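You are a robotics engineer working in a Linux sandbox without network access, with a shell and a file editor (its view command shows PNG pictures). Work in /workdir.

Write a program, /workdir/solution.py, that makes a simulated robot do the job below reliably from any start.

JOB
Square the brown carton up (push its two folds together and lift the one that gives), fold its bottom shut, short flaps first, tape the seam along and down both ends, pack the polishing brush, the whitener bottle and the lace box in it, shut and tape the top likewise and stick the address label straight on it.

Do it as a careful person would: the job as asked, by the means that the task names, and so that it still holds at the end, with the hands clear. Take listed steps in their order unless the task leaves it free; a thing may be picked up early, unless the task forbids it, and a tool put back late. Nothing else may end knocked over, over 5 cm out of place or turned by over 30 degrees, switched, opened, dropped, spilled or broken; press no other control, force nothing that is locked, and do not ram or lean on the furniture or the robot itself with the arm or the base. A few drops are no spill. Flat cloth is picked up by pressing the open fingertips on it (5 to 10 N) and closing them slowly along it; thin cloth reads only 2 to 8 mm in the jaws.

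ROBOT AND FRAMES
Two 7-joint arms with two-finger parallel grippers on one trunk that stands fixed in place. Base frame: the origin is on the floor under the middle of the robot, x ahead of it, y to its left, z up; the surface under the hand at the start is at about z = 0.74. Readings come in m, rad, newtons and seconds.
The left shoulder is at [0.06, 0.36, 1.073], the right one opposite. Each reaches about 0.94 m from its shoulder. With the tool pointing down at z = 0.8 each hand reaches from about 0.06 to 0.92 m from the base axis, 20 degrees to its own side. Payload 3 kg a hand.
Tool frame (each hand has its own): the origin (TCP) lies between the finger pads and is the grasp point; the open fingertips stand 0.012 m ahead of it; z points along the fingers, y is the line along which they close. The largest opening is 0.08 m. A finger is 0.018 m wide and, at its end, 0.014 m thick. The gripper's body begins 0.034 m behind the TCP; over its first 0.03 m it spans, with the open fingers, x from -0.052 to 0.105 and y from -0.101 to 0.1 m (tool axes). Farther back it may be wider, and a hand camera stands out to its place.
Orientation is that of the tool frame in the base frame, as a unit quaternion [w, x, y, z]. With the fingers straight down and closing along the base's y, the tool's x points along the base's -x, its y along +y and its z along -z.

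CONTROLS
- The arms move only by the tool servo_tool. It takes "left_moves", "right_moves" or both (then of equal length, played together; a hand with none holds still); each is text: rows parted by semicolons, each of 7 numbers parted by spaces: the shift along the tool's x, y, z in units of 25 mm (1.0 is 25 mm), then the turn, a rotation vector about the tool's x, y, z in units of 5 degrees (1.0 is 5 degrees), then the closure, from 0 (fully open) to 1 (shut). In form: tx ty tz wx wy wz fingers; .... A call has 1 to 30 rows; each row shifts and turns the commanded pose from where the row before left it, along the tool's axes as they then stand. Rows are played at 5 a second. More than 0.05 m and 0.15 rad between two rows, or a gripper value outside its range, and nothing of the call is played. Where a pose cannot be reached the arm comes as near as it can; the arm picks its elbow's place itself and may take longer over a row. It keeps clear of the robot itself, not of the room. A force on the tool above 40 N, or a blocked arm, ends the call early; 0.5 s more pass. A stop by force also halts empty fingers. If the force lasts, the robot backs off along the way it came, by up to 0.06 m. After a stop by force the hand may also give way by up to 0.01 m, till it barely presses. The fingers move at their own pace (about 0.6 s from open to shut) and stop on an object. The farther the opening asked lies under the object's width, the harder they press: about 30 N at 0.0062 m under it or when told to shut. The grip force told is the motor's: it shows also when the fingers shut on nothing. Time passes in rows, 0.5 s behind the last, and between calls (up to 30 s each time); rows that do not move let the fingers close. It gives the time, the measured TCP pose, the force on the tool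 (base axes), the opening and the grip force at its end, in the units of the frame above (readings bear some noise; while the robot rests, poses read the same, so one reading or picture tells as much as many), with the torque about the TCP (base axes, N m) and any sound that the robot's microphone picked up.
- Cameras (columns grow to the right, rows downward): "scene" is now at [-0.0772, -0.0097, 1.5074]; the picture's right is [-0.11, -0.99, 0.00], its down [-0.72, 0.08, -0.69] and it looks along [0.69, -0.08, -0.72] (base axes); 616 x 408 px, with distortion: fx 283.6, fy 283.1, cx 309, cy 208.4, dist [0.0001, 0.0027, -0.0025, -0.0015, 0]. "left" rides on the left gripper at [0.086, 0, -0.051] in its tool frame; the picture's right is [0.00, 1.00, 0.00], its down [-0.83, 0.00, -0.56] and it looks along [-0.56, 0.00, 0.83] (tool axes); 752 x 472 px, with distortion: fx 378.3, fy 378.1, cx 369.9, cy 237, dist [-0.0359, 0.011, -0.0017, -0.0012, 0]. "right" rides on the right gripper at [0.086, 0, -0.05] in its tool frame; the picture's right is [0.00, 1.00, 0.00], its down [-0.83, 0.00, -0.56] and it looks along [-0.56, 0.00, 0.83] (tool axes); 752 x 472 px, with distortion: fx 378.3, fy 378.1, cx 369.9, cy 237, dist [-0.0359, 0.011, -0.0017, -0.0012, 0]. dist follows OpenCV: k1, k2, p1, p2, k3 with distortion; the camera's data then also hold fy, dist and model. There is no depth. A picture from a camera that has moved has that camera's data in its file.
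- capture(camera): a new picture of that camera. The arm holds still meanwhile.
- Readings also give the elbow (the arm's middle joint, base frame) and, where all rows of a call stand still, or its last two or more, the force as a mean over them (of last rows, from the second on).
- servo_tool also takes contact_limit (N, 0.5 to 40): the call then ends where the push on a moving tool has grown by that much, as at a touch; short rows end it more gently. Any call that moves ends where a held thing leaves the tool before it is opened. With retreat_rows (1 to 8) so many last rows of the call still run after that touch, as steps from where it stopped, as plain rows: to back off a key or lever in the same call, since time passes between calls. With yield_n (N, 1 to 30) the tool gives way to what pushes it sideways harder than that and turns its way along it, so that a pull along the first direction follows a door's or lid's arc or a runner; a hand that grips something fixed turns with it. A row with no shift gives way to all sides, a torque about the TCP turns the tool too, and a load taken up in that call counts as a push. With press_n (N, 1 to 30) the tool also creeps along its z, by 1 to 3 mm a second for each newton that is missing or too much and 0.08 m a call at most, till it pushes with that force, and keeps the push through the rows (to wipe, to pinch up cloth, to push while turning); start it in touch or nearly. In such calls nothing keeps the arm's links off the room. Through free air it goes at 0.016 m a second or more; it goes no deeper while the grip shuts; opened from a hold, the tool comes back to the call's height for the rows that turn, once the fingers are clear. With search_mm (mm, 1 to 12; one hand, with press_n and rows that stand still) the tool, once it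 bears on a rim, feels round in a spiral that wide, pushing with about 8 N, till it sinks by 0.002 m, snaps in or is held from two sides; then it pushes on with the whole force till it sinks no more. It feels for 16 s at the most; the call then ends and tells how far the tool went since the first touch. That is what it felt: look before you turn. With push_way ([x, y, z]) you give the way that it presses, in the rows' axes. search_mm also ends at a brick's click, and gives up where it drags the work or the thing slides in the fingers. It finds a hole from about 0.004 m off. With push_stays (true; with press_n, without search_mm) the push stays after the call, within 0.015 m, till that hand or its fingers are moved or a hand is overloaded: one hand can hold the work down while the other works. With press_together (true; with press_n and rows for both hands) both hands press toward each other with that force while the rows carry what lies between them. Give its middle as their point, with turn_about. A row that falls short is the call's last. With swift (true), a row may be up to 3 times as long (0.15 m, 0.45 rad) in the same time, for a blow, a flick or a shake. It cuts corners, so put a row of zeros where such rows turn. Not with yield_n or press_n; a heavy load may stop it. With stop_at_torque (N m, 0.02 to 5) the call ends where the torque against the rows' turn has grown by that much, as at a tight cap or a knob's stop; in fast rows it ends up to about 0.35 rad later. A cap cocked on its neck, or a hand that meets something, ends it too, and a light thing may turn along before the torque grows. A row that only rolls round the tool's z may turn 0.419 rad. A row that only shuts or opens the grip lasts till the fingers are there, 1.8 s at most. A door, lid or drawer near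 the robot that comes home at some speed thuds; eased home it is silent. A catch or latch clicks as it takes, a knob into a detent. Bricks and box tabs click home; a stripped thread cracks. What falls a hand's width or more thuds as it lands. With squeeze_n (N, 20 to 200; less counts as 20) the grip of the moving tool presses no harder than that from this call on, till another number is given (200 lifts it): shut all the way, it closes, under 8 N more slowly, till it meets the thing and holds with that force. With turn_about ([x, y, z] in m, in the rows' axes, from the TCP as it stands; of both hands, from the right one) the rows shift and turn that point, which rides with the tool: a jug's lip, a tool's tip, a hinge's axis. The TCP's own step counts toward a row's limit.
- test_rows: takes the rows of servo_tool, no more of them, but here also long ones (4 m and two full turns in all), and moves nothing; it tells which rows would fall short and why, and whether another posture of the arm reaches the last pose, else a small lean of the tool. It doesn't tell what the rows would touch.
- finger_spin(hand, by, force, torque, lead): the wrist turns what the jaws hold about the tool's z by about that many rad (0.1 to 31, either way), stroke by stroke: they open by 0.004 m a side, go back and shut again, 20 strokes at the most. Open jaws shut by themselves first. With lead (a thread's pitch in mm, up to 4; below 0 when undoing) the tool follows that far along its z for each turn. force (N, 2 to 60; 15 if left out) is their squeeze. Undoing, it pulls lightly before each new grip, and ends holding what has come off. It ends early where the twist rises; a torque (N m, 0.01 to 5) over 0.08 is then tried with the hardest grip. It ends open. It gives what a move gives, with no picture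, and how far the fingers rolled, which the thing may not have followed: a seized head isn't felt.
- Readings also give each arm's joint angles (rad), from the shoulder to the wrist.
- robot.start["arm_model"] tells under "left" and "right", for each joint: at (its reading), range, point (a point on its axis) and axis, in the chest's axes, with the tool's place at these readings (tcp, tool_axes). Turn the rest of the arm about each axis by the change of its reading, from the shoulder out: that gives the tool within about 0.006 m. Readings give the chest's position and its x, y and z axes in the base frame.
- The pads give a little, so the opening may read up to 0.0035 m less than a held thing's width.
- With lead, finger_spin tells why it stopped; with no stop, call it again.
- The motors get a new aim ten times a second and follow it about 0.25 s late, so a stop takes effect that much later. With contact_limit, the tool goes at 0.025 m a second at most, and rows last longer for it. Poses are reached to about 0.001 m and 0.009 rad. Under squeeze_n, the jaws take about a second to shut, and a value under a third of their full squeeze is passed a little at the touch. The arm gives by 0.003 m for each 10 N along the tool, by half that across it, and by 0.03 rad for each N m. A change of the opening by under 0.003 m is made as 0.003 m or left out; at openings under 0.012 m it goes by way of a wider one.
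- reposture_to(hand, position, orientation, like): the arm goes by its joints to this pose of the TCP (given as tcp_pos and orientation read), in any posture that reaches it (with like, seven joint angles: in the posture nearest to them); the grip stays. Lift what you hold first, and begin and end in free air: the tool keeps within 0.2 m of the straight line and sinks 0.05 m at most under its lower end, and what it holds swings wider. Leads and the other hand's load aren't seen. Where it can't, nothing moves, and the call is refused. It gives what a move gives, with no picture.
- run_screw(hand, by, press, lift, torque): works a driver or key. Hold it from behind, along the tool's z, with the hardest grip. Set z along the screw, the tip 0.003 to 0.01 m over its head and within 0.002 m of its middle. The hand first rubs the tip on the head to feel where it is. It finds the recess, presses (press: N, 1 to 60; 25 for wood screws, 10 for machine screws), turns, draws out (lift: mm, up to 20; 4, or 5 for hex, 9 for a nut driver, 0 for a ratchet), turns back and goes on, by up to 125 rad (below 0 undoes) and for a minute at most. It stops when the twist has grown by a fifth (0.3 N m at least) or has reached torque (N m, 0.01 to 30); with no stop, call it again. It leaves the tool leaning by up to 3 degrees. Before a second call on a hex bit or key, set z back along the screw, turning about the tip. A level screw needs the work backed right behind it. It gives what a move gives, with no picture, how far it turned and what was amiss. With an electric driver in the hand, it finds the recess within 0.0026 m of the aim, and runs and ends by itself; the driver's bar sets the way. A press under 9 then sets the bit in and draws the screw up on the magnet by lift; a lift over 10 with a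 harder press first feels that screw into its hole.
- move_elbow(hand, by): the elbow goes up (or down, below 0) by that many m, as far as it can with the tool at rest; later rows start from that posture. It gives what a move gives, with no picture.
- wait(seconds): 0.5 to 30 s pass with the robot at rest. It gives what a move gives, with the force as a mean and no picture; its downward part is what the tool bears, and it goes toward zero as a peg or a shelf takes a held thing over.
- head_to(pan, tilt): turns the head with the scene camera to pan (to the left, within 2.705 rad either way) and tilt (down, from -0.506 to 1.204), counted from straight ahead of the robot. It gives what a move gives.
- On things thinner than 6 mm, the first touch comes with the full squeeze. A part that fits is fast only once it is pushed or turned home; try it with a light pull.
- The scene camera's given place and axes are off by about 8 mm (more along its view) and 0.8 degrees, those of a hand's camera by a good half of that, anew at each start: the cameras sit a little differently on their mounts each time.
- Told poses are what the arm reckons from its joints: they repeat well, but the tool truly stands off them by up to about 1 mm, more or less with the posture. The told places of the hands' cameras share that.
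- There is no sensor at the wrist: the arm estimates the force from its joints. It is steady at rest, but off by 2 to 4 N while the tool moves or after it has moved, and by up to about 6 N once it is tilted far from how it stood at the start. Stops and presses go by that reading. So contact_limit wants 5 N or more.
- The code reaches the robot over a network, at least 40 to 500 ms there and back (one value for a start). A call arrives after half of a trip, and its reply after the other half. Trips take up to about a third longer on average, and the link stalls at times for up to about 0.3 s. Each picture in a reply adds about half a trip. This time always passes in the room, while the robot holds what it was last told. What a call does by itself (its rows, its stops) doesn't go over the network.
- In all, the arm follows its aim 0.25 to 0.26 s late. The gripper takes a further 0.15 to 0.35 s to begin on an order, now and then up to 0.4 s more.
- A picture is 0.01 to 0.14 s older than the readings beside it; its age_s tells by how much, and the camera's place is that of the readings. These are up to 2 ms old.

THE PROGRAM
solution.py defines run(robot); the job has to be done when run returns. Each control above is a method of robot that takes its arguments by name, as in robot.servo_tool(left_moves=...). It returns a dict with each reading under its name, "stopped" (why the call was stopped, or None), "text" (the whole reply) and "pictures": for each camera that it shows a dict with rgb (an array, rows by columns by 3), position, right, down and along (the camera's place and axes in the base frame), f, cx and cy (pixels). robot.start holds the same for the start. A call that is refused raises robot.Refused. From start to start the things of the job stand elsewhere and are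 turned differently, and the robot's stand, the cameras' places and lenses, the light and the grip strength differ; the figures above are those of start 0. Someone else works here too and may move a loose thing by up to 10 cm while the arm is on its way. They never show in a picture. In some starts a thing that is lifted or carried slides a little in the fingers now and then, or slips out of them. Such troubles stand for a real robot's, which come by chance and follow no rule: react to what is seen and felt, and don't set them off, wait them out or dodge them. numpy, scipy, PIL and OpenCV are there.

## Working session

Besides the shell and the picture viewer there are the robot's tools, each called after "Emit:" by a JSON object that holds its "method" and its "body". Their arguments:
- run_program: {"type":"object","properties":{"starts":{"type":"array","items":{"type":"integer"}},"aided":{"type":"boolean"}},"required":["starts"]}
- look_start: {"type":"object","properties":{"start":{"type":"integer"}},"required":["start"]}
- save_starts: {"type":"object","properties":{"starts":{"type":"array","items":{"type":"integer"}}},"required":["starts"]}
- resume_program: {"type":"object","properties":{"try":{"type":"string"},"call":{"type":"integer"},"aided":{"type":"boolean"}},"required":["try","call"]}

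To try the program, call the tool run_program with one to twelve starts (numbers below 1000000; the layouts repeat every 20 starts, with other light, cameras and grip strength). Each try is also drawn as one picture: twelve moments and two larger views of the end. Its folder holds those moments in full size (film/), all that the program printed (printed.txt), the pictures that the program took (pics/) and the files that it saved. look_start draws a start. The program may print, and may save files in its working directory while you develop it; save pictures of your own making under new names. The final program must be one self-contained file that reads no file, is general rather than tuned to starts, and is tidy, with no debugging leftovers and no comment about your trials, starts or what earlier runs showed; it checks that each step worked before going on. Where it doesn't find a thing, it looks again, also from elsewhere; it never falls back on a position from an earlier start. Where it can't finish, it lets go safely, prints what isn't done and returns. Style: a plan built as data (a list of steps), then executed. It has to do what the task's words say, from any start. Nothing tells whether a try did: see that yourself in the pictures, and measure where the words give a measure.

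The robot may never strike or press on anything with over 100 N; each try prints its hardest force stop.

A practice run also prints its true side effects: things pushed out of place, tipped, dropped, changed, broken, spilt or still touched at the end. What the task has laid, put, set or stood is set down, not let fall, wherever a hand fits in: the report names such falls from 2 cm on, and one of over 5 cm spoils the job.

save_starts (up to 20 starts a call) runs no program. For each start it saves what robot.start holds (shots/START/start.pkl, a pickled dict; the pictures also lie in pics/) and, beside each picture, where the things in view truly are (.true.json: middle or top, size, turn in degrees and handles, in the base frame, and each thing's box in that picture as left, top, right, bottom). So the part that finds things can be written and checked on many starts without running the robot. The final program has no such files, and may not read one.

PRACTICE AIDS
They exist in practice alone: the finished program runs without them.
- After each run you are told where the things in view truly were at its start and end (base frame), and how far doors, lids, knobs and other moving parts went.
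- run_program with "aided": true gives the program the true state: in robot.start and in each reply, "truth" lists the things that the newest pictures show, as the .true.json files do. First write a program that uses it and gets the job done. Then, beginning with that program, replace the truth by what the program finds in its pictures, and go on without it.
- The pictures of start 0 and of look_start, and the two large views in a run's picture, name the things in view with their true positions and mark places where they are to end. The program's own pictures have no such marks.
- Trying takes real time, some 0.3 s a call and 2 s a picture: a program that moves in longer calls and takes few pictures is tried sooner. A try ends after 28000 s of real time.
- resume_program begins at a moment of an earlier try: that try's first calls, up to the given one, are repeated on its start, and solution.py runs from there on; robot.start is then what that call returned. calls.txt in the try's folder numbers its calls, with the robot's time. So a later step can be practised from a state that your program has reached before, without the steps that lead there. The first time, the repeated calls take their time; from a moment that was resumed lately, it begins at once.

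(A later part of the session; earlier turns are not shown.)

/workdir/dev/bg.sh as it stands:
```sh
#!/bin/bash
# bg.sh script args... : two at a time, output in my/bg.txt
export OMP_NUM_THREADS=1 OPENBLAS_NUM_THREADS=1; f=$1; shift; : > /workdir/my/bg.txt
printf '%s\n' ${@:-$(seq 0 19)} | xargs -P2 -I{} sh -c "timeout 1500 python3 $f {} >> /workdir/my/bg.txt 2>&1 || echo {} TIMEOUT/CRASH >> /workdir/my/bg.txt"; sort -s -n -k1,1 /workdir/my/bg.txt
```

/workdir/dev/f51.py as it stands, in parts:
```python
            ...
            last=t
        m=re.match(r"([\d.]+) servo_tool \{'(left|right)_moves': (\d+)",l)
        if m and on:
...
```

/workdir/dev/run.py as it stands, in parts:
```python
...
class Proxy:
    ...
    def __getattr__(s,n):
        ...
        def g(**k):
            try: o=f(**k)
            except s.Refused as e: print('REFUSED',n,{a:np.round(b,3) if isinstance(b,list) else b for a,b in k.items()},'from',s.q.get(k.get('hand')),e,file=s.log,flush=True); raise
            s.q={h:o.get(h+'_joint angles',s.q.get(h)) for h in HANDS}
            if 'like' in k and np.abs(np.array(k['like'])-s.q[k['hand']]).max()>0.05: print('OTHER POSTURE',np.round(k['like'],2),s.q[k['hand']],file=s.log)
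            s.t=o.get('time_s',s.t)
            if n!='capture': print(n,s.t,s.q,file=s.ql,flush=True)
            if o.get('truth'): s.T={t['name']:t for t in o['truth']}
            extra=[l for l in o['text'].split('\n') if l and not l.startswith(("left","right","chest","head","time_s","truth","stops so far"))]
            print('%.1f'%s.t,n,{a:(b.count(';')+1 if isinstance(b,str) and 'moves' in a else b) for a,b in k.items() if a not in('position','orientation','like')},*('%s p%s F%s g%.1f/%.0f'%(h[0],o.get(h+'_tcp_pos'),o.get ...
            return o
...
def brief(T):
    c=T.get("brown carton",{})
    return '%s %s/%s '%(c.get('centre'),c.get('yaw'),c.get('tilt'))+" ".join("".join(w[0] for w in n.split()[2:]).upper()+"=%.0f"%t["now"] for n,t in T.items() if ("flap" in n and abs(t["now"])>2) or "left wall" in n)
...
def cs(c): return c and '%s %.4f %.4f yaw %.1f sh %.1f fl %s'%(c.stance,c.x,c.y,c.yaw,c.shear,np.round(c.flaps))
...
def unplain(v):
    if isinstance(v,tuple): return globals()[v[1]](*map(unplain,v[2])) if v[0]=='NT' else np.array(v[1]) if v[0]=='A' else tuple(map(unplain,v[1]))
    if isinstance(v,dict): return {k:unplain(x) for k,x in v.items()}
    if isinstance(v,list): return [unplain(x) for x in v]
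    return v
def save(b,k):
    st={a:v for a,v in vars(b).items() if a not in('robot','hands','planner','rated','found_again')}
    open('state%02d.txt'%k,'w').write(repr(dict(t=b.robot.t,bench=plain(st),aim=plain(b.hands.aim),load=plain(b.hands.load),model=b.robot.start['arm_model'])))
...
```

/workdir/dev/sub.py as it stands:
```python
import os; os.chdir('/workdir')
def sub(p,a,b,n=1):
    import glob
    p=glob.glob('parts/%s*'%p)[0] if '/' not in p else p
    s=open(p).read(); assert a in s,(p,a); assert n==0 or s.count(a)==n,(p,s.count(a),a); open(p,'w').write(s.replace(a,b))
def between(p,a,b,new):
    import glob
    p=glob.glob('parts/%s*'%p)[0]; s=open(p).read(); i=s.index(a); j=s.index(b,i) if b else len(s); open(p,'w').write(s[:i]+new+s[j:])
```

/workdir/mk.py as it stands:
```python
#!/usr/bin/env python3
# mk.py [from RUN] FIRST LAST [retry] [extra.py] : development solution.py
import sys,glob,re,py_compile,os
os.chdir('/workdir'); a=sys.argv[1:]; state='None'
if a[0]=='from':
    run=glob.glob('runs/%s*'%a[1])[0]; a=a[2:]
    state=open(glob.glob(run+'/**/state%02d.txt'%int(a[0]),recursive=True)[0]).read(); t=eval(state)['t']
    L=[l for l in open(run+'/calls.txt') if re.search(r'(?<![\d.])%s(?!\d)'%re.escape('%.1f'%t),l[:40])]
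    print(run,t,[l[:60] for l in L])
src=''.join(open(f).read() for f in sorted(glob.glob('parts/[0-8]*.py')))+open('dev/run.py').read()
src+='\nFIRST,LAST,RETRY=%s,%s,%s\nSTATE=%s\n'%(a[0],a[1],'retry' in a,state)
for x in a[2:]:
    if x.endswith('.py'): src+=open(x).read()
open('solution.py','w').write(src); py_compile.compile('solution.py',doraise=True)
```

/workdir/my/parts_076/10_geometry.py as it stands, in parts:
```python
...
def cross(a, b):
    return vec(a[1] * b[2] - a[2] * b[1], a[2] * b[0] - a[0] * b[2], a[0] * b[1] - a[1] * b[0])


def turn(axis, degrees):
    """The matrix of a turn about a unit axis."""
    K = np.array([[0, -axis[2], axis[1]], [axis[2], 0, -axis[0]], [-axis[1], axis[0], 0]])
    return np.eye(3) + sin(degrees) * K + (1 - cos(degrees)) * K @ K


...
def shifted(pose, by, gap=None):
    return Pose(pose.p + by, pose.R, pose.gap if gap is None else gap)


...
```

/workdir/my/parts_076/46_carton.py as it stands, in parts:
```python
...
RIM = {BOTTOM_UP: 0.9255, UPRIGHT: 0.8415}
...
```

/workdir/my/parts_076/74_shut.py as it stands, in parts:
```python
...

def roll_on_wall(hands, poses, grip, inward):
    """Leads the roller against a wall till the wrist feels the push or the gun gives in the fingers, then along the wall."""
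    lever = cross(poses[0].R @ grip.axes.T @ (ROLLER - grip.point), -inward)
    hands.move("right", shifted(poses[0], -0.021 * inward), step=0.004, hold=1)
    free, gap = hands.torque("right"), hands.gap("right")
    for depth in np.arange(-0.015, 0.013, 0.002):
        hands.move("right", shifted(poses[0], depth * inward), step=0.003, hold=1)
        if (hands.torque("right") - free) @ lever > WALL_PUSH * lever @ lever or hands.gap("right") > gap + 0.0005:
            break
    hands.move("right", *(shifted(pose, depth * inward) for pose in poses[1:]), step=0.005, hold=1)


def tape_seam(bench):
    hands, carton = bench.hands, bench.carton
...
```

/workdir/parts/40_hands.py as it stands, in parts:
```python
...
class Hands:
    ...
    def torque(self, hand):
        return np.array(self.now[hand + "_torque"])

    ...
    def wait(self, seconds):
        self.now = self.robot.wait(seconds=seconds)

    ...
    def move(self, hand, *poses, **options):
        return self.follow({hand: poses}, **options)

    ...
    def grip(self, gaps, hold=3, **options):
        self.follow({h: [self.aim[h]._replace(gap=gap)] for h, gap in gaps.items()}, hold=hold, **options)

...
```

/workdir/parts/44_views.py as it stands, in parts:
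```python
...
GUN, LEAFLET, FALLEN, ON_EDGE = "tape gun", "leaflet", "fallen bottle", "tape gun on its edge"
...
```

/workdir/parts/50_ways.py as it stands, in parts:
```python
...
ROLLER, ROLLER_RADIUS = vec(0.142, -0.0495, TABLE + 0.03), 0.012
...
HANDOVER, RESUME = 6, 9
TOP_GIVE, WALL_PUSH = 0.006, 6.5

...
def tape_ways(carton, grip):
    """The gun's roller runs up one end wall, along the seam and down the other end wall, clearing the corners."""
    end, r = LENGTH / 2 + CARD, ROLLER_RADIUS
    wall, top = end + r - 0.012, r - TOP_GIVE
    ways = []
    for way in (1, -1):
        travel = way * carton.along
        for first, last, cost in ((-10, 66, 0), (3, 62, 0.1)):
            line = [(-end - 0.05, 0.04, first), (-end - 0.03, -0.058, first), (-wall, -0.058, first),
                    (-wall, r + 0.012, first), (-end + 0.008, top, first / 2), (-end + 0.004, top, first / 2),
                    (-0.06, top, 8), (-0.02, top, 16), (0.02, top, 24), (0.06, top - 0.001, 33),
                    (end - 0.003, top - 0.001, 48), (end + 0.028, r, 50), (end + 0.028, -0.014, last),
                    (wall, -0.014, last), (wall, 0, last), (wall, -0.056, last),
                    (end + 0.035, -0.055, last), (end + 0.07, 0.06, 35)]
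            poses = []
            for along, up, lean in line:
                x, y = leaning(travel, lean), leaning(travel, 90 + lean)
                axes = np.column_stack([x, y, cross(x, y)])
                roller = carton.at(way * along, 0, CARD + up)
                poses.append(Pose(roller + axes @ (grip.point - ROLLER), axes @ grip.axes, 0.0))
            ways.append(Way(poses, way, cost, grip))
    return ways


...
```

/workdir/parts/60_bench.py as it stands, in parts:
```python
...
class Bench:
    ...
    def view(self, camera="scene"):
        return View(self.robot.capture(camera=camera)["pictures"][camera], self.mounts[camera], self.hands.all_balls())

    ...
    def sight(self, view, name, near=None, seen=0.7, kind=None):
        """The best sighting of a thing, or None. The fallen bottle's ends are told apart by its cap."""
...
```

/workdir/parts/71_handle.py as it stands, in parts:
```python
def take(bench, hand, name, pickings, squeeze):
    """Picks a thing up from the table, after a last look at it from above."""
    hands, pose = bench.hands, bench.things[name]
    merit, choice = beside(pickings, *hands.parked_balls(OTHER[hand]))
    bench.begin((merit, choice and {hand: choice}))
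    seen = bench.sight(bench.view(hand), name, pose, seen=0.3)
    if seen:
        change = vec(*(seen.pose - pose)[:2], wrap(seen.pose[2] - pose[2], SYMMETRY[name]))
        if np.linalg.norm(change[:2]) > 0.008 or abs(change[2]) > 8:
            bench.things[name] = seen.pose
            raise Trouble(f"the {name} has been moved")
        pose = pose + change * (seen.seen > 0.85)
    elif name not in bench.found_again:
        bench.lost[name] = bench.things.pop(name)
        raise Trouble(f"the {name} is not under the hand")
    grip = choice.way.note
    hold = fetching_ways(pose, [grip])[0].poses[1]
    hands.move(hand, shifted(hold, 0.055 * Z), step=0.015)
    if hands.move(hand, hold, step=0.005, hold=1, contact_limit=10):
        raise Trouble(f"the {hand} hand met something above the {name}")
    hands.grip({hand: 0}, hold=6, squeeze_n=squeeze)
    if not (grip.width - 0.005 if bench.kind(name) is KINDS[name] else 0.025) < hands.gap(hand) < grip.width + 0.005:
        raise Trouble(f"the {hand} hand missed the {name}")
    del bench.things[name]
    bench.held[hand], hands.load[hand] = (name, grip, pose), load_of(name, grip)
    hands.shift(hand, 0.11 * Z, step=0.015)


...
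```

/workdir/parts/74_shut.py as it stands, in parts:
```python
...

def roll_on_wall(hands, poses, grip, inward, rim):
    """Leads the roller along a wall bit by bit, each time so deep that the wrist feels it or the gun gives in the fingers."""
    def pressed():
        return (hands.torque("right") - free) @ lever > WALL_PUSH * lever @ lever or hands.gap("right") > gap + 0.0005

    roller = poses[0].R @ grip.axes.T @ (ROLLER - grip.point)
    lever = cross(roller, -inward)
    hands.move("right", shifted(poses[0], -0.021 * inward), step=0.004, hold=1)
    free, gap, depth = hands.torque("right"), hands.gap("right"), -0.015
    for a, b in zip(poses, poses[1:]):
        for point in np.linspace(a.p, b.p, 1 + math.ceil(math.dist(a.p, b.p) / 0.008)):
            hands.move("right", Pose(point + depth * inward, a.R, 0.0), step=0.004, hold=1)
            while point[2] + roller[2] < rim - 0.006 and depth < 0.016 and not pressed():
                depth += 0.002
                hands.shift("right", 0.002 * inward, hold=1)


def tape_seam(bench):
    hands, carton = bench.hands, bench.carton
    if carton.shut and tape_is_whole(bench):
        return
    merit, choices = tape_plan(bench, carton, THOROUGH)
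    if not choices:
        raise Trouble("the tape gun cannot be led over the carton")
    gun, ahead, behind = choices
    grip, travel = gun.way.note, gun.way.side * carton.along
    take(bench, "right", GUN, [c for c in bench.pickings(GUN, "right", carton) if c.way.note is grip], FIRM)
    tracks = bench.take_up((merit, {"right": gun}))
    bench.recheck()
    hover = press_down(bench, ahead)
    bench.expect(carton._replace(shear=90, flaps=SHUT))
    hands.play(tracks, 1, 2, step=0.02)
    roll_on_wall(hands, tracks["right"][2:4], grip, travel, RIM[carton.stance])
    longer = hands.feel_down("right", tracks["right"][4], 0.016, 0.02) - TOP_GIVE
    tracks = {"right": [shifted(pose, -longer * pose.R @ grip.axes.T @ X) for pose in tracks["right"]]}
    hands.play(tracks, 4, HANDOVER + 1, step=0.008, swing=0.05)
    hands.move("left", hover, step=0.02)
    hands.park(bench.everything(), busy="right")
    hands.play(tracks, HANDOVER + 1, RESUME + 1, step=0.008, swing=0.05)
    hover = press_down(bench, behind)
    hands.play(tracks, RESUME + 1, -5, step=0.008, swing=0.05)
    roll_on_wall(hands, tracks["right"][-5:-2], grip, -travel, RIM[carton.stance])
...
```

View /workdir/my/m.png

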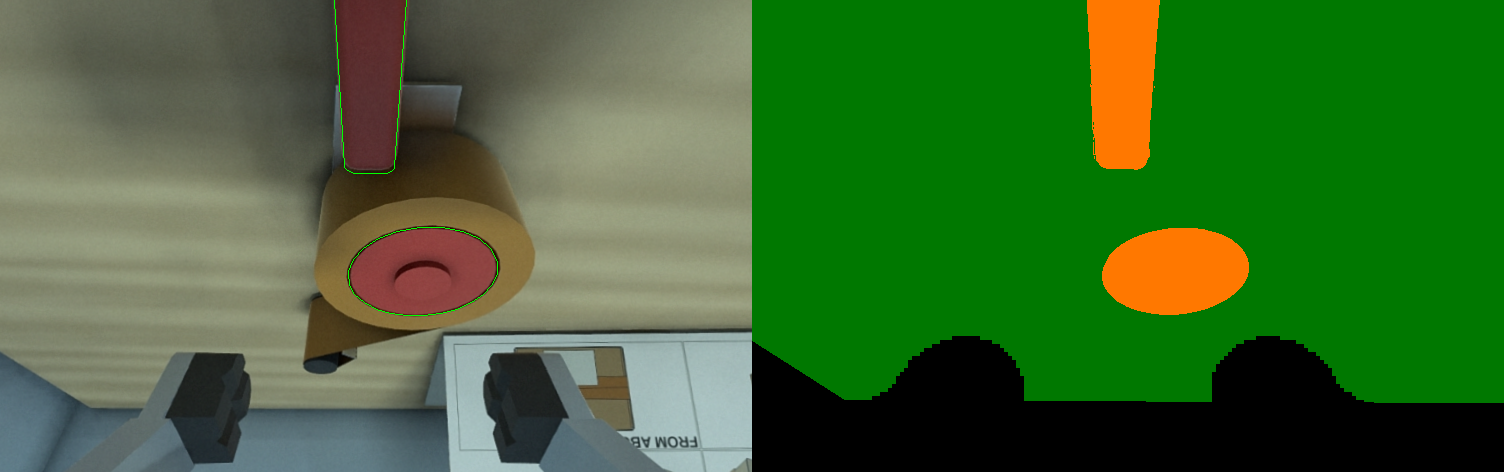

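```bash
cd /workdir && python3 - <<'E'
exec(open('/workdir/dev/sub.py').read())
sub('71','bench.sight(bench.view(hand), name, pose, seen=0.3)','bench.sight(bench.view(hand), name, pose, seen=0.15)')
E
./mk.py from 076_start75 3 4
```

```text
runs/076_start75 492.9 ['194 492.9 s reposture_to\n']
```

Emit:
{"method": "resume_program", "body": {"try": "076_start75", "call": 195, "aided": true}}

```text
start 75: the program ran to its end; ended at 649 s after 97 calls; force stops 0; side effects: none; picture: runs/081_start75/film.png
truly, at the start (base frame, m): brown carton middle [0.444, -0.168, 0.742], turned -100.0 degrees; polishing brush middle [0.394, 0.13, 0.759], turned -47.0 degrees; brown carton inside top [0.4, -0.161, 0.828], turned -100.0 degrees; whitener bottle middle [0.494, 0.02, 0.775], turned -37.0 degrees; lace box middle [0.563, 0.262, 0.755], turned -49.0 degrees; address label middle [0.623, 0.101, 0.815], turned -61.0 degrees; brown carton back top flap middle [0.508, -0.351, 0.752], turned to 0.0 degrees (shut 90.0, open 0.0); red tape gun middle [0.581, -0.489, 0.769], turned 0.0 degrees; brown carton back wall middle [0.416, -0.336, 0.752], turned to 178.0 degrees (shut 90.0, open 0.0); brown carton front top flap middle [0.537, -0.184, 0.742], turned to 0.0 degrees (shut 90.0, open 0.0); brown carton left top flap middle [0.539, -0.149, 0.749], turned to 0.0 degrees (shut 90.0, open 0.0); label feeder middle [0.646, 0.114, 0.777], turned -61.0 degrees; brown carton left wall middle [0.45, -0.134, 0.749], turned to 2.0 degrees (shut 90.0, open 0.0); brown carton back bottom flap middle [0.323, -0.32, 0.752], turned to 0.0 degrees (shut 90.0, open 0.0); steel rod middle [0.505, 0.402, 0.762], turned 0.0 degrees; leaflet middle [0.862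, -0.225, 0.873], turned -88.0 degrees
truly, at the end (base frame, m): brown carton middle [0.434, -0.112, 0.876], turned -130.0 degrees; polishing brush middle [0.394, 0.13, 0.759], turned -47.0 degrees; brown carton inside top [0.5, -0.168, 0.921], turned -130.0 degrees; whitener bottle middle [0.51, 0.071, 0.775], turned -60.0 degrees; lace box middle [0.563, 0.262, 0.755], turned -49.0 degrees; address label middle [0.623, 0.101, 0.815], turned -61.0 degrees; brown carton right bottom flap middle [0.447, -0.232, 0.921], turned to 93.5 degrees (shut 90.0, open 0.0); brown carton right wall middle [0.418, -0.263, 0.876], turned to 87.7 degrees (shut 90.0, open 0.0); brown carton back bottom flap middle [0.535, -0.207, 0.953], turned to 53.5 degrees (shut 90.0, open 0.0)
truly, parts that move: brown carton back top flap turns from 90 (shut) to 0 (open) degrees: 0 at the start, -0.2 to 0 on the way, -0.2 at the end; brown carton back wall turns from 90 (shut) to 0 (open) degrees: 178 at the start, 90.9 to 178 on the way, 92.3 at the end; brown carton front top flap turns from 90 (shut) to 0 (open) degrees: 0 at the start, -2.7 to 1.3 on the way, -0.5 at the end; brown carton left top flap turns from 90 (shut) to 0 (open) degrees: 0 at the start, -1.3 to 0 on the way, -1.2 at the end; brown carton left wall turns from 90 (shut) to 0 (open) degrees: 2 at the start, 2 to 2 on the way, 2 at the end; brown carton back bottom flap turns from 90 (shut) to 0 (open) degrees: 0 at the start, 0 to 90.5 on the way, 53.5 at the end; brown carton right bottom flap turns from 90 (shut) to 0 (open) degrees: 93.5 at the start, 93.4 to 96.6 on the way, 93.5 at the end; brown carton right wall turns from 90 (shut) to 0 (open) degrees: 88.2 at the start, 87.7 to 89.1 on the way, 87.7 at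 the end
FAILED 3 tape_seam t=648 Trouble('the tape does not hold the seam') ['tape_seam:2274']
Trouble('the tape does not hold the seam') ['run:2605', 'g:2597', 'tape_seam:2274']
GAVE UP at 3 tape the bottom
```

```bash
cd /workdir && grep "right_moves" runs/081_start75/log.txt | sed -e "s/servo_tool {'//; s/_moves'://; s/ l p\[[^]]*\] F\[[^]]*\] g[0-9./]*//; s/right //; s/heard: //; s/ r p//" | cut -c1-130 | sed -n 5,75p
```

```text
507.3 7, 'squeeze_n': 200}[0.5487, -0.5073, 0.7696] F[-1.5, 0.6, 0.0] g22.0/22 T[0.15, 0.22, -0.18] []
509.6 8}[0.548, -0.5073, 0.8789] F[-1.0, 0.3, -5.5] g22.0/23 T[-0.09, 0.21, -0.06] []
517.4 test_rows {'17} l pNone FNone g0.0/0None FNone g0.0/0  ['every row is in reach']
532.2 6}[0.5949, -0.0244, 1.046] F[-1.8, 0.1, -1.7] g22.0/23 T[-0.03, -0.32, 0.01] []
533.7 4}[0.5893, -0.0311, 1.0466] F[-1.4, 0.7, -2.7] g22.0/23 T[0.16, -0.41, -0.06] []
534.9 3}[0.5857, -0.0353, 1.0461] F[-1.4, 0.1, -2.5] g22.0/23 T[0.05, -0.11, 0.0] []
536.0 2}[0.5843, -0.0369, 1.0466] F[-0.7, 0.6, -2.5] g22.0/24 T[0.02, -0.24, 0.02] []
537.0 2}[0.5831, -0.0381, 1.0465] F[-0.3, 2.2, -2.7] g22.0/23 T[0.31, -0.3, -0.16] []
538.1 2}[0.5822, -0.0397, 1.0464] F[1.4, 3.8, -2.3] g22.0/22 T[0.62, -0.53, 0.09] []
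539.1 2}[0.5812, -0.0413, 1.0468] F[1.4, 4.4, -2.7] g22.0/23 T[0.47, -0.56, 0.01] []
540.2 2}[0.5805, -0.0423, 1.0464] F[1.6, 4.4, -2.5] g22.3/23 T[0.54, -0.53, 0.13] []
541.2 2}[0.5787, -0.0444, 1.0462] F[1.7, 4.8, -1.8] g22.6/23 T[0.61, -0.82, 0.12] []
542.5 3}[0.5791, -0.0446, 1.0542] F[1.3, 3.7, -2.5] g22.6/23 T[0.4, -0.66, -0.12] []
543.8 3}[0.5789, -0.0446, 1.0617] F[2.0, 3.4, -3.3] g22.6/23 T[0.57, -0.59, -0.04] []
545.0 3}[0.5785, -0.0443, 1.0689] F[1.7, 3.0, -3.4] g22.6/22 T[0.54, -0.61, -0.09] []
546.3 3}[0.5785, -0.0445, 1.0762] F[1.2, 3.2, -3.6] g22.6/22 T[0.64, -0.51, -0.14] []
547.5 3}[0.5789, -0.0449, 1.0833] F[0.4, 3.0, -4.2] g22.6/22 T[0.74, -0.49, -0.3] []
548.8 3}[0.5787, -0.0445, 1.0909] F[0.2, 3.2, -3.6] g22.6/23 T[0.61, -0.64, -0.37] []
550.0 3}[0.578, -0.0443, 1.0987] F[-0.1, 3.0, -3.4] g22.6/23 T[0.62, -0.71, -0.23] []
551.4 3}[0.5784, -0.0449, 1.1062] F[-2.4, 1.7, -1.3] g22.6/23 T[0.23, -0.6, -0.22] []
552.6 3}[0.5779, -0.0453, 1.1137] F[-2.5, 1.3, -2.6] g22.0/23 T[-0.1, -0.18, -0.09] []
553.9 3}[0.5784, -0.0449, 1.1205] F[-2.0, 0.2, -3.5] g22.0/22 T[0.08, -0.16, -0.03] []
555.1 3}[0.5782, -0.0446, 1.1284] F[-2.4, 0.7, -2.9] g22.0/23 T[-0.09, -0.26, -0.06] []
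556.2 2}[0.5736, -0.0499, 1.1257] F[-2.3, 1.3, -2.3] g22.0/23 T[-0.02, -0.06, 0.12] []
557.6 4}[0.5746, -0.0505, 1.1224] F[-3.4, 0.8, -1.5] g22.0/23 T[-0.1, -0.25, -0.21] []
559.1 4}[0.5748, -0.0502, 1.1198] F[-3.5, 1.1, -1.5] g22.0/23 T[-0.08, -0.25, 0.1] []
560.5 4}[0.5745, -0.0497, 1.1166] F[-2.7, 0.8, -1.4] g22.0/23 T[0.0, -0.43, -0.02] []
562.1 4}[0.5749, -0.0496, 1.1154] F[-1.8, 1.3, 6.7] g22.0/23 T[-0.26, -0.33, -0.13] []
565.2 12}[0.5287, -0.1091, 1.1175] F[0.1, 1.8, 11.9] g22.0/23 T[0.15, -0.42, -0.02] []
579.0 27}[0.4073, -0.2641, 1.1006] F[-1.9, 1.0, 5.5] g22.3/23 T[0.39, -0.52, 0.01] []
595.0 26}[0.306, -0.3922, 1.0252] F[-1.8, 0.7, -3.1] g22.0/23 T[-0.16, 0.03, -0.11] []
596.2 3}[0.3104, -0.3866, 1.0252] F[-2.8, 0.2, -3.5] g22.0/23 T[0.01, -0.13, -0.15] []
597.5 3}[0.3142, -0.382, 1.0251] F[-2.3, 0.2, -3.2] g22.0/23 T[0.0, -0.02, -0.19] []
598.5 2}[0.3155, -0.3801, 1.0259] F[-2.4, 0.0, -3.8] g22.0/23 T[-0.19, 0.03, -0.09] []
599.6 2}[0.3171, -0.3787, 1.0258] F[-2.4, -0.1, -3.8] g22.0/23 T[-0.04, -0.13, -0.17] []
600.6 2}[0.3182, -0.3774, 1.025] F[-4.0, -1.8, -3.6] g22.0/23 T[-0.36, 0.06, -0.25] []
601.7 2}[0.3188, -0.3763, 1.0256] F[-5.3, -3.2, -3.0] g22.0/23 T[-0.53, 0.15, -0.19] []
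602.8 2}[0.3199, -0.3751, 1.0248] F[-5.6, -3.3, -2.5] g22.3/23 T[-0.55, 0.1, -0.27] []
603.9 2}[0.3218, -0.3734, 1.0253] F[-5.7, -2.8, -2.6] g22.9/23 T[-0.41, 0.19, -0.15] []
605.1 3}[0.3216, -0.3733, 1.032] F[-4.3, -1.8, -3.9] g22.9/23 T[-0.39, 0.23, -0.08] []
606.4 3}[0.3213, -0.3732, 1.0393] F[-4.2, -1.8, -4.6] g22.9/23 T[-0.33, -0.07, -0.06] []
607.4 2}[0.3213, -0.3732, 1.0393] F[-4.2, -1.8, -4.6] g22.9/23 T[-0.3, -0.05, -0.08] []
608.7 3}[0.3215, -0.3731, 1.0314] F[-4.7, -1.6, -2.5] g22.9/23 T[-0.49, 0.14, -0.13] []
609.9 3}[0.3216, -0.3729, 1.0235] F[-4.9, -2.5, -2.7] g22.9/22 T[-0.31, 0.1, -0.06] []
611.2 3}[0.3215, -0.373, 1.016] F[-4.1, -2.4, -3.2] g22.9/23 T[-0.5, 0.22, -0.02] []
612.4 3}[0.3214, -0.3724, 1.0081] F[-4.5, -3.1, -2.4] g22.9/23 T[-0.51, 0.14, -0.11] []
613.7 3}[0.3215, -0.3727, 1.0001] F[-4.9, -2.5, -2.8] g22.9/23 T[-0.43, 0.1, -0.05] []
615.0 3}[0.3211, -0.3724, 0.9916] F[-4.6, -2.3, -1.7] g22.9/23 T[-0.33, -0.03, -0.11] []
616.3 3}[0.3209, -0.3726, 0.9839] F[-4.0, -2.3, -1.6] g22.9/23 T[-0.51, 0.16, -0.04] []
619.1 11}[0.3207, -0.3732, 1.151] F[-0.6, 0.1, -3.0] g22.6/23 T[-0.11, 0.01, -0.05] []
634.3 test_rows {'1} l pNone FNone g0.0/0None FNone g0.0/0  ['every row is in reach']
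636.1 5}[0.548, -0.5078, 0.7895] F[-0.1, 0.2, -5.3] g22.0/23 T[-0.18, 0.17, -0.1] []
637.4 3}[0.5485, -0.5073, 0.7759] F[-0.9, 0.5, -3.4] g22.0/22 T[-0.08, 0.04, -0.19] []
639.4 7}[0.5484, -0.5074, 0.7709] F[-1.0, 1.2, -2.2] g22.0/23 T[-0.06, -0.31, -0.18] []
641.3 4}[0.5486, -0.5074, 0.7698] F[-0.8, 1.1, -0.8] g58.0/0 T[-0.12, 0.02, -0.16] []
642.9 5}[0.5482, -0.5075, 0.8796] F[-0.2, 1.0, -2.4] g58.0/0 T[-0.09, 0.04, -0.22] []
```

```bash
cd /workdir && ls runs/081_start75 runs/081_start75/film runs/081_start75/pics | tr '\n' ' '; grep -n capture runs/081_start75/log.txt | cut -c1-50
```

```text
runs/081_start75: calls.txt film film.png joints.txt log.txt pics printed.txt solution.py view001.pkl view002.pkl view003.pkl view004.pkl  runs/081_start75/film: 00_493s.png 01_493s.png 02_499s.png 03_518s.png 04_545s.png 05_579s.png 06_579s.png 07_610s.png 08_643s.png 09_648s.png 10_649s.png 11_649s.png  runs/081_start75/pics: 230_scene.json 230_scene.png 234_scene.json 234_scene.png 235_right.json 235_right.png 245_scene.json 245_scene.png 330_scene.json 330_scene.png 331_scene.json 331_scene.png 9:498.8 capture {'camera': 'scene'}  [0.42, -0.105
10:498.8 capture {'camera': 'right'}  [0.42, -0.10
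21:517.4 capture {'camera': 'scene'}  [0.42, -0.10
105:647.8 capture {'camera': 'scene'}  [0.434, -0.
107:647.8 capture {'camera': 'scene'}  [0.434, -0.
```

View /workdir/runs/081_start75/film.png

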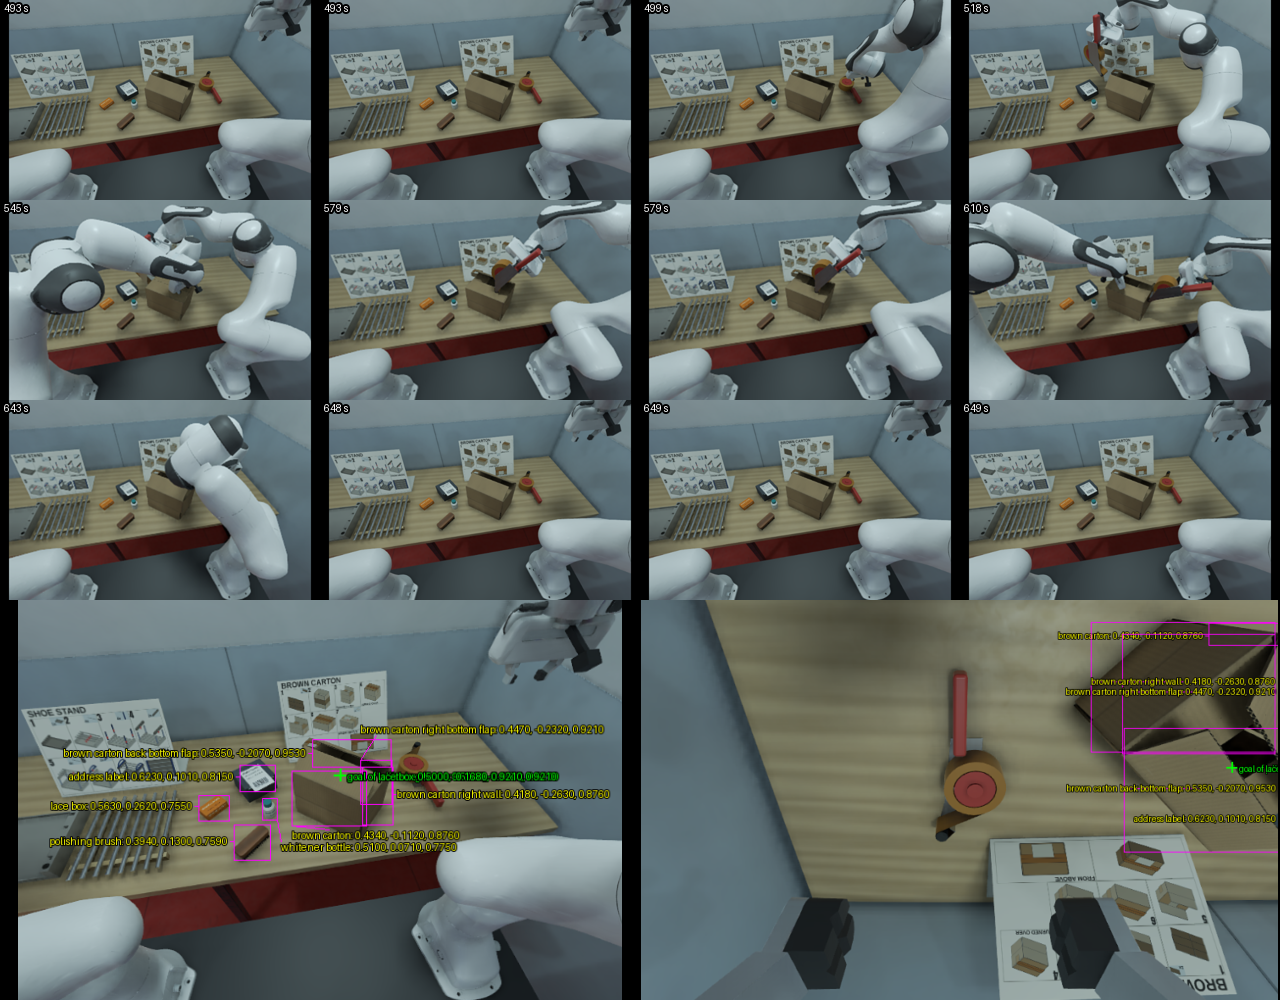

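```bash
cd /workdir && grep -n " 541.2 \| 509.6 \| 507.3 " runs/081_start75/calls.txt; cat > dev/x42.py <<'E'
def run(robot):
    for cam in ('scene','right','left'):
        o=robot.capture(camera=cam)
        for t in o.get('truth',[]):
            if t['name'] in('red tape gun','brown carton'): print(cam,{k:v for k,v in t.items() if k!='box'})
    o=robot.wait(seconds=0.5)
    print({k:v for k,v in o.items() if k.endswith(('tcp_pos','orientation'))})
E
./mk.py 0 0 dev/x42.py; python3 - <<'E'
exec(open('/workdir/dev/lib.py').read())
print(cs(unplain(eval(open('/workdir/runs/076_start75/state03.txt').read())['bench'])['carton']))
E
```

```text
203:203 507.3 s servo_tool
204:204 509.6 s servo_tool
225:225 541.2 s servo_tool
bottom up 0.4861 -0.1632 yaw -128.1 sh 87.5 fl [52. 90. 60. 90.]
```

Emit:
{"method": "resume_program", "body": {"try": "081_start75", "call": 225, "aided": true}}

```text
start 75: the program ran to its end; ended at 543 s after 4 calls; force stops 0; side effects: wj carton back bottom is still touched; wj carton front bottom is still touched; wj gun is still touched; picture: runs/082_start75/film.png
truly, at the start (base frame, m): brown carton middle [0.444, -0.168, 0.742], turned -100.0 degrees; polishing brush middle [0.394, 0.13, 0.759], turned -47.0 degrees; brown carton inside top [0.4, -0.161, 0.828], turned -100.0 degrees; whitener bottle middle [0.494, 0.02, 0.775], turned -37.0 degrees; lace box middle [0.563, 0.262, 0.755], turned -49.0 degrees; address label middle [0.623, 0.101, 0.815], turned -61.0 degrees; brown carton back top flap middle [0.508, -0.351, 0.752], turned to 0.0 degrees (shut 90.0, open 0.0); red tape gun middle [0.581, -0.489, 0.769], turned 0.0 degrees; brown carton back wall middle [0.416, -0.336, 0.752],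 turned to 178.0 degrees (shut 90.0, open 0.0); brown carton front top flap middle [0.537, -0.184, 0.742], turned to 0.0 degrees (shut 90.0, open 0.0); brown carton left top flap middle [0.539, -0.149, 0.749], turned to 0.0 degrees (shut 90.0, open 0.0); label feeder middle [0.646, 0.114, 0.777], turned -61.0 degrees; brown carton left wall middle [0.45, -0.134, 0.749], turned to 2.0 degrees (shut 90.0, open 0.0); brown carton back bottom flap middle [0.323, -0.32, 0.752], turned to 0.0 degrees (shut 90.0, open 0.0); steel rod middle [0.505, 0.402, 0.762], turned 0.0 degrees; leaflet middle [0.862, -0.225, 0.873], turned -88.0 degrees
truly, at the end (base frame, m): brown carton middle [0.421, -0.109, 0.876], turned -129.0 degrees; polishing brush middle [0.394, 0.13, 0.759], turned -47.0 degrees; whitener bottle middle [0.51, 0.071, 0.775], turned -60.0 degrees; lace box middle [0.563, 0.262, 0.755], turned -49.0 degrees; address label middle [0.623, 0.101, 0.815], turned -61.0 degrees; brown carton right bottom flap middle [0.44, -0.226, 0.921], turned to 93.4 degrees (shut 90.0, open 0.0); red tape gun middle [0.589, -0.025, 1.016], turned 88.0 degrees; brown carton right wall middle [0.412, -0.259, 0.876], turned to 89.1 degrees (shut 90.0, open 0.0); brown carton back bottom flap middle [0.522, -0.192, 0.927], turned to 90.4 degrees (shut 90.0, open 0.0); brown carton front bottom flap middle [0.455, -0.136, 0.927], turned to 90.4 degrees (shut 90.0, open 0.0); brown carton back wall middle [0.555, -0.219, 0.876], turned to 90.9 degrees (shut 90.0, open 0.0); brown carton left bottom flap middle [0.537, -0.102, 0.92], turned to 93.8 degrees (shut 90.0, open 0.0); brown carton right top flap middle [0.412, -0.259, 0.787], turned to 0.2 degrees (shut 90.0, open 0.0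); brown carton front top flap middle [0.422, -0.109, 0.783], turned to 0.8 degrees (shut 90.0, open 0.0); label feeder middle [0.646, 0.114, 0.777], turned -61.0 degrees; leaflet middle [0.862, -0.225, 0.873], turned -88.0 degrees
truly, parts that move: brown carton back top flap turns from 90 (shut) to 0 (open) degrees: 0 at the start, -0.2 to 0.5 on the way, 0.5 at the end; brown carton back wall turns from 90 (shut) to 0 (open) degrees: 178 at the start, 90.9 to 178 on the way, 90.9 at the end; brown carton front top flap turns from 90 (shut) to 0 (open) degrees: 0 at the start, 0 to 1.2 on the way, 0.8 at the end; brown carton left top flap turns from 90 (shut) to 0 (open) degrees: 0 at the start, -1.3 to 0 on the way, -1.2 at the end; brown carton left wall turns from 90 (shut) to 0 (open) degrees: 2 at the start, 2 to 89.1 on the way, 89.1 at the end; brown carton back bottom flap turns from 90 (shut) to 0 (open) degrees: 0 at the start, 0 to 90.4 on the way, 90.4 at the end; brown carton right bottom flap turns from 90 (shut) to 0 (open) degrees: 93.5 at the start, 93.4 to 93.5 on the way, 93.4 at the end; brown carton right wall turns from 90 (shut) to 0 (open) degrees: 88.2 at the start, 88.2 to 89.1 on the way, 89.1 at the end
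scene {'name': 'brown carton', 'centre': [0.421, -0.109, 0.876], 'size': [0.24, 0.101, 0.004], 'yaw': -129.0, 'tilt': 90, 'foot_top_z': [0.826, 0.927]}
scene {'name': 'red tape gun', 'centre': [0.589, -0.025, 1.016], 'size': [0.307, 0.125, 0.058], 'yaw': 88.0, 'tilt': 95, 'foot_top_z': [0.855, 1.178], 'handles': [[0.578, -0.052, 1.107]]}
right {'name': 'brown carton', 'centre': [0.421, -0.109, 0.876], 'size': [0.24, 0.101, 0.004], 'yaw': -129.0, 'tilt': 90, 'foot_top_z': [0.826, 0.927]}
right {'name': 'red tape gun', 'centre': [0.589, -0.025, 1.016], 'size': [0.307, 0.125, 0.058], 'yaw': 88.0, 'tilt': 95, 'foot_top_z': [0.855, 1.178], 'handles': [[0.578, -0.052, 1.107]]}
left {'name': 'brown carton', 'centre': [0.421, -0.109, 0.876], 'size': [0.24, 0.101, 0.004], 'yaw': -129.0, 'tilt': 90, 'foot_top_z': [0.826, 0.927]}
left {'name': 'red tape gun', 'centre': [0.589, -0.025, 1.016], 'size': [0.307, 0.125, 0.058], 'yaw': 88.0, 'tilt': 95, 'foot_top_z': [0.855, 1.178], 'handles': [[0.578, -0.052, 1.107]]}
{'left_tcp_pos': [0.4354, -0.23, 0.9407], 'left_orientation': [0.001, -0.239, 0.971, -0.001], 'right_tcp_pos': [0.5788, -0.0446, 1.0461], 'right_orientation': [-0.572, 0.237, 0.751, 0.23]}
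```

```bash
cd /workdir && ls runs/082_start75/pics; python3 - <<'E'
from PIL import Image
import glob
fs=sorted(glob.glob('/workdir/runs/082_start75/pics/*.png')); fs=[f for f in fs if 'right' in f][-1:]+[f for f in fs if 'left' in f][-1:]
W=Image.new('RGB',(1200,377))
for k,f in enumerate(fs): W.paste(Image.open(f).convert('RGB').resize((600,377)),(600*k,0))
W.save('/workdir/my/m.png')
E
```

```text
263_scene.json
263_scene.png
264_right.json
264_right.png
265_left.json
265_left.png
```

View /workdir/my/m.png

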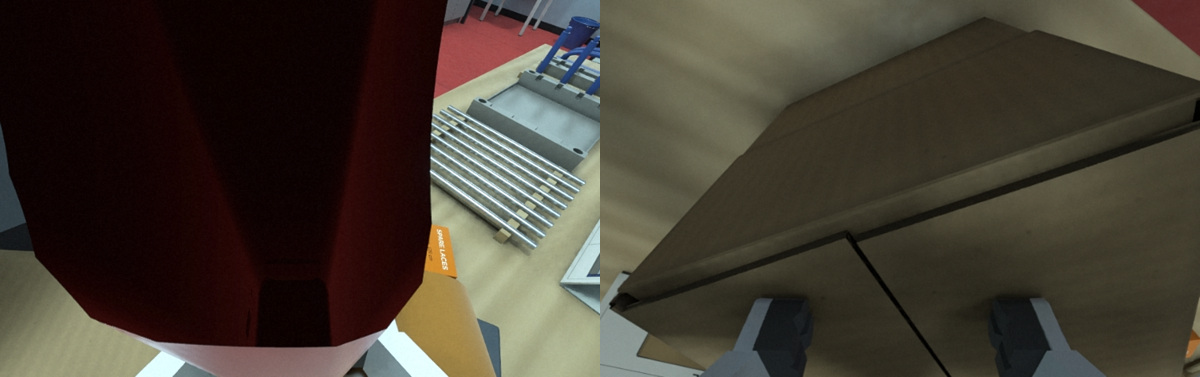

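```bash
cd /workdir && python3 - <<'E'
exec(open('/workdir/dev/sub.py').read())
between('74','def roll_on_wall','def tape_seam','''def roll_on_wall(hands, poses, grip, inward):
    """Leads the roller against a wall till the wrist feels the push or the gun gives in the fingers, then along the wall."""
    lever = cross(poses[0].R @ grip.axes.T @ (ROLLER - grip.point), -inward)
    hands.move("right", shifted(poses[0], -0.021 * inward), step=0.004, hold=1)
    free, gap = hands.torque("right"), hands.gap("right")
    for depth in np.arange(-0.015, 0.013, 0.002):
        hands.move("right", shifted(poses[0], depth * inward), step=0.003, hold=1)
        if (hands.torque("right") - free) @ lever > WALL_PUSH * lever @ lever or hands.gap("right") > gap + 0.0005:
            break
    hands.move("right", *(shifted(pose, (depth + 0.001) * inward) for pose in poses[1:]), step=0.005, hold=1)


''')
sub('74',', RIM[carton.stance])\n',')\n',2)
sub('50','TOP_GIVE, WALL_PUSH = 0.006, 6.5','TOP_GIVE, WALL_PUSH, DROOP = 0.006, 6.5, 4')
sub('50','''    """The gun's roller runs up one end wall, along the seam and down the other end wall, clearing the corners."""''',
'''    """The gun's roller runs up one end wall, along the seam and down the other end wall, clearing the corners.

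    The gun has drooped in the fingers, at most until its handle rests against the hand.
    """''')
sub('50','axes @ (grip.point - ROLLER), axes @ grip.axes, 0.0)','axes @ (grip.point - ROLLER), axes @ turn(Y, -DROOP) @ grip.axes, 0.0)')
sub('dev/run.py',"""if n!='capture' else brief(s.T)""","""if n!='capture' else brief(s.T)+''.join(' GUN %s %s'%(t['centre'],t.get('tilt')) for t in o.get('truth',[]) if t['name']=='red tape gun' and t['centre'][2]>0.9)""")
E
./mk.py 0 13 retry; timeout 500 dev/bg.sh dev/dry.py 3::5 19::5 10::5 15::5
```

```text
3 OK 56s |1 @(0.41 -0.36 -36) @(0.43 -0.31 -36) 1.0 |2 @(0.42 -0.24 40) 32s 0.2 |3 0.4 |4 1.0
10 OK 91s |1 @(0.41 -0.23 -36) @(0.44 -0.19 -36) 1.0 |2 40s ['the arms cannot reach there'] 1.1 |3 @(0.49 -0.20 40) 0.3 |4 1.0
15 OK 68s |1 @(0.44 -0.21 -45) @(0.48 -0.17 -45) 0.7 |2 @(0.44 -0.16 60) 42s 0.8 |3 0.9 |4 @(0.49 -0.20 40) 1.1
19 OK 61s |1 @(0.64 -0.31 76) @(0.61 -0.24 -89) 1.0 |2 26s 1.0 |3 @(0.61 -0.36 0) 20s 0.4 |4 1.2
```

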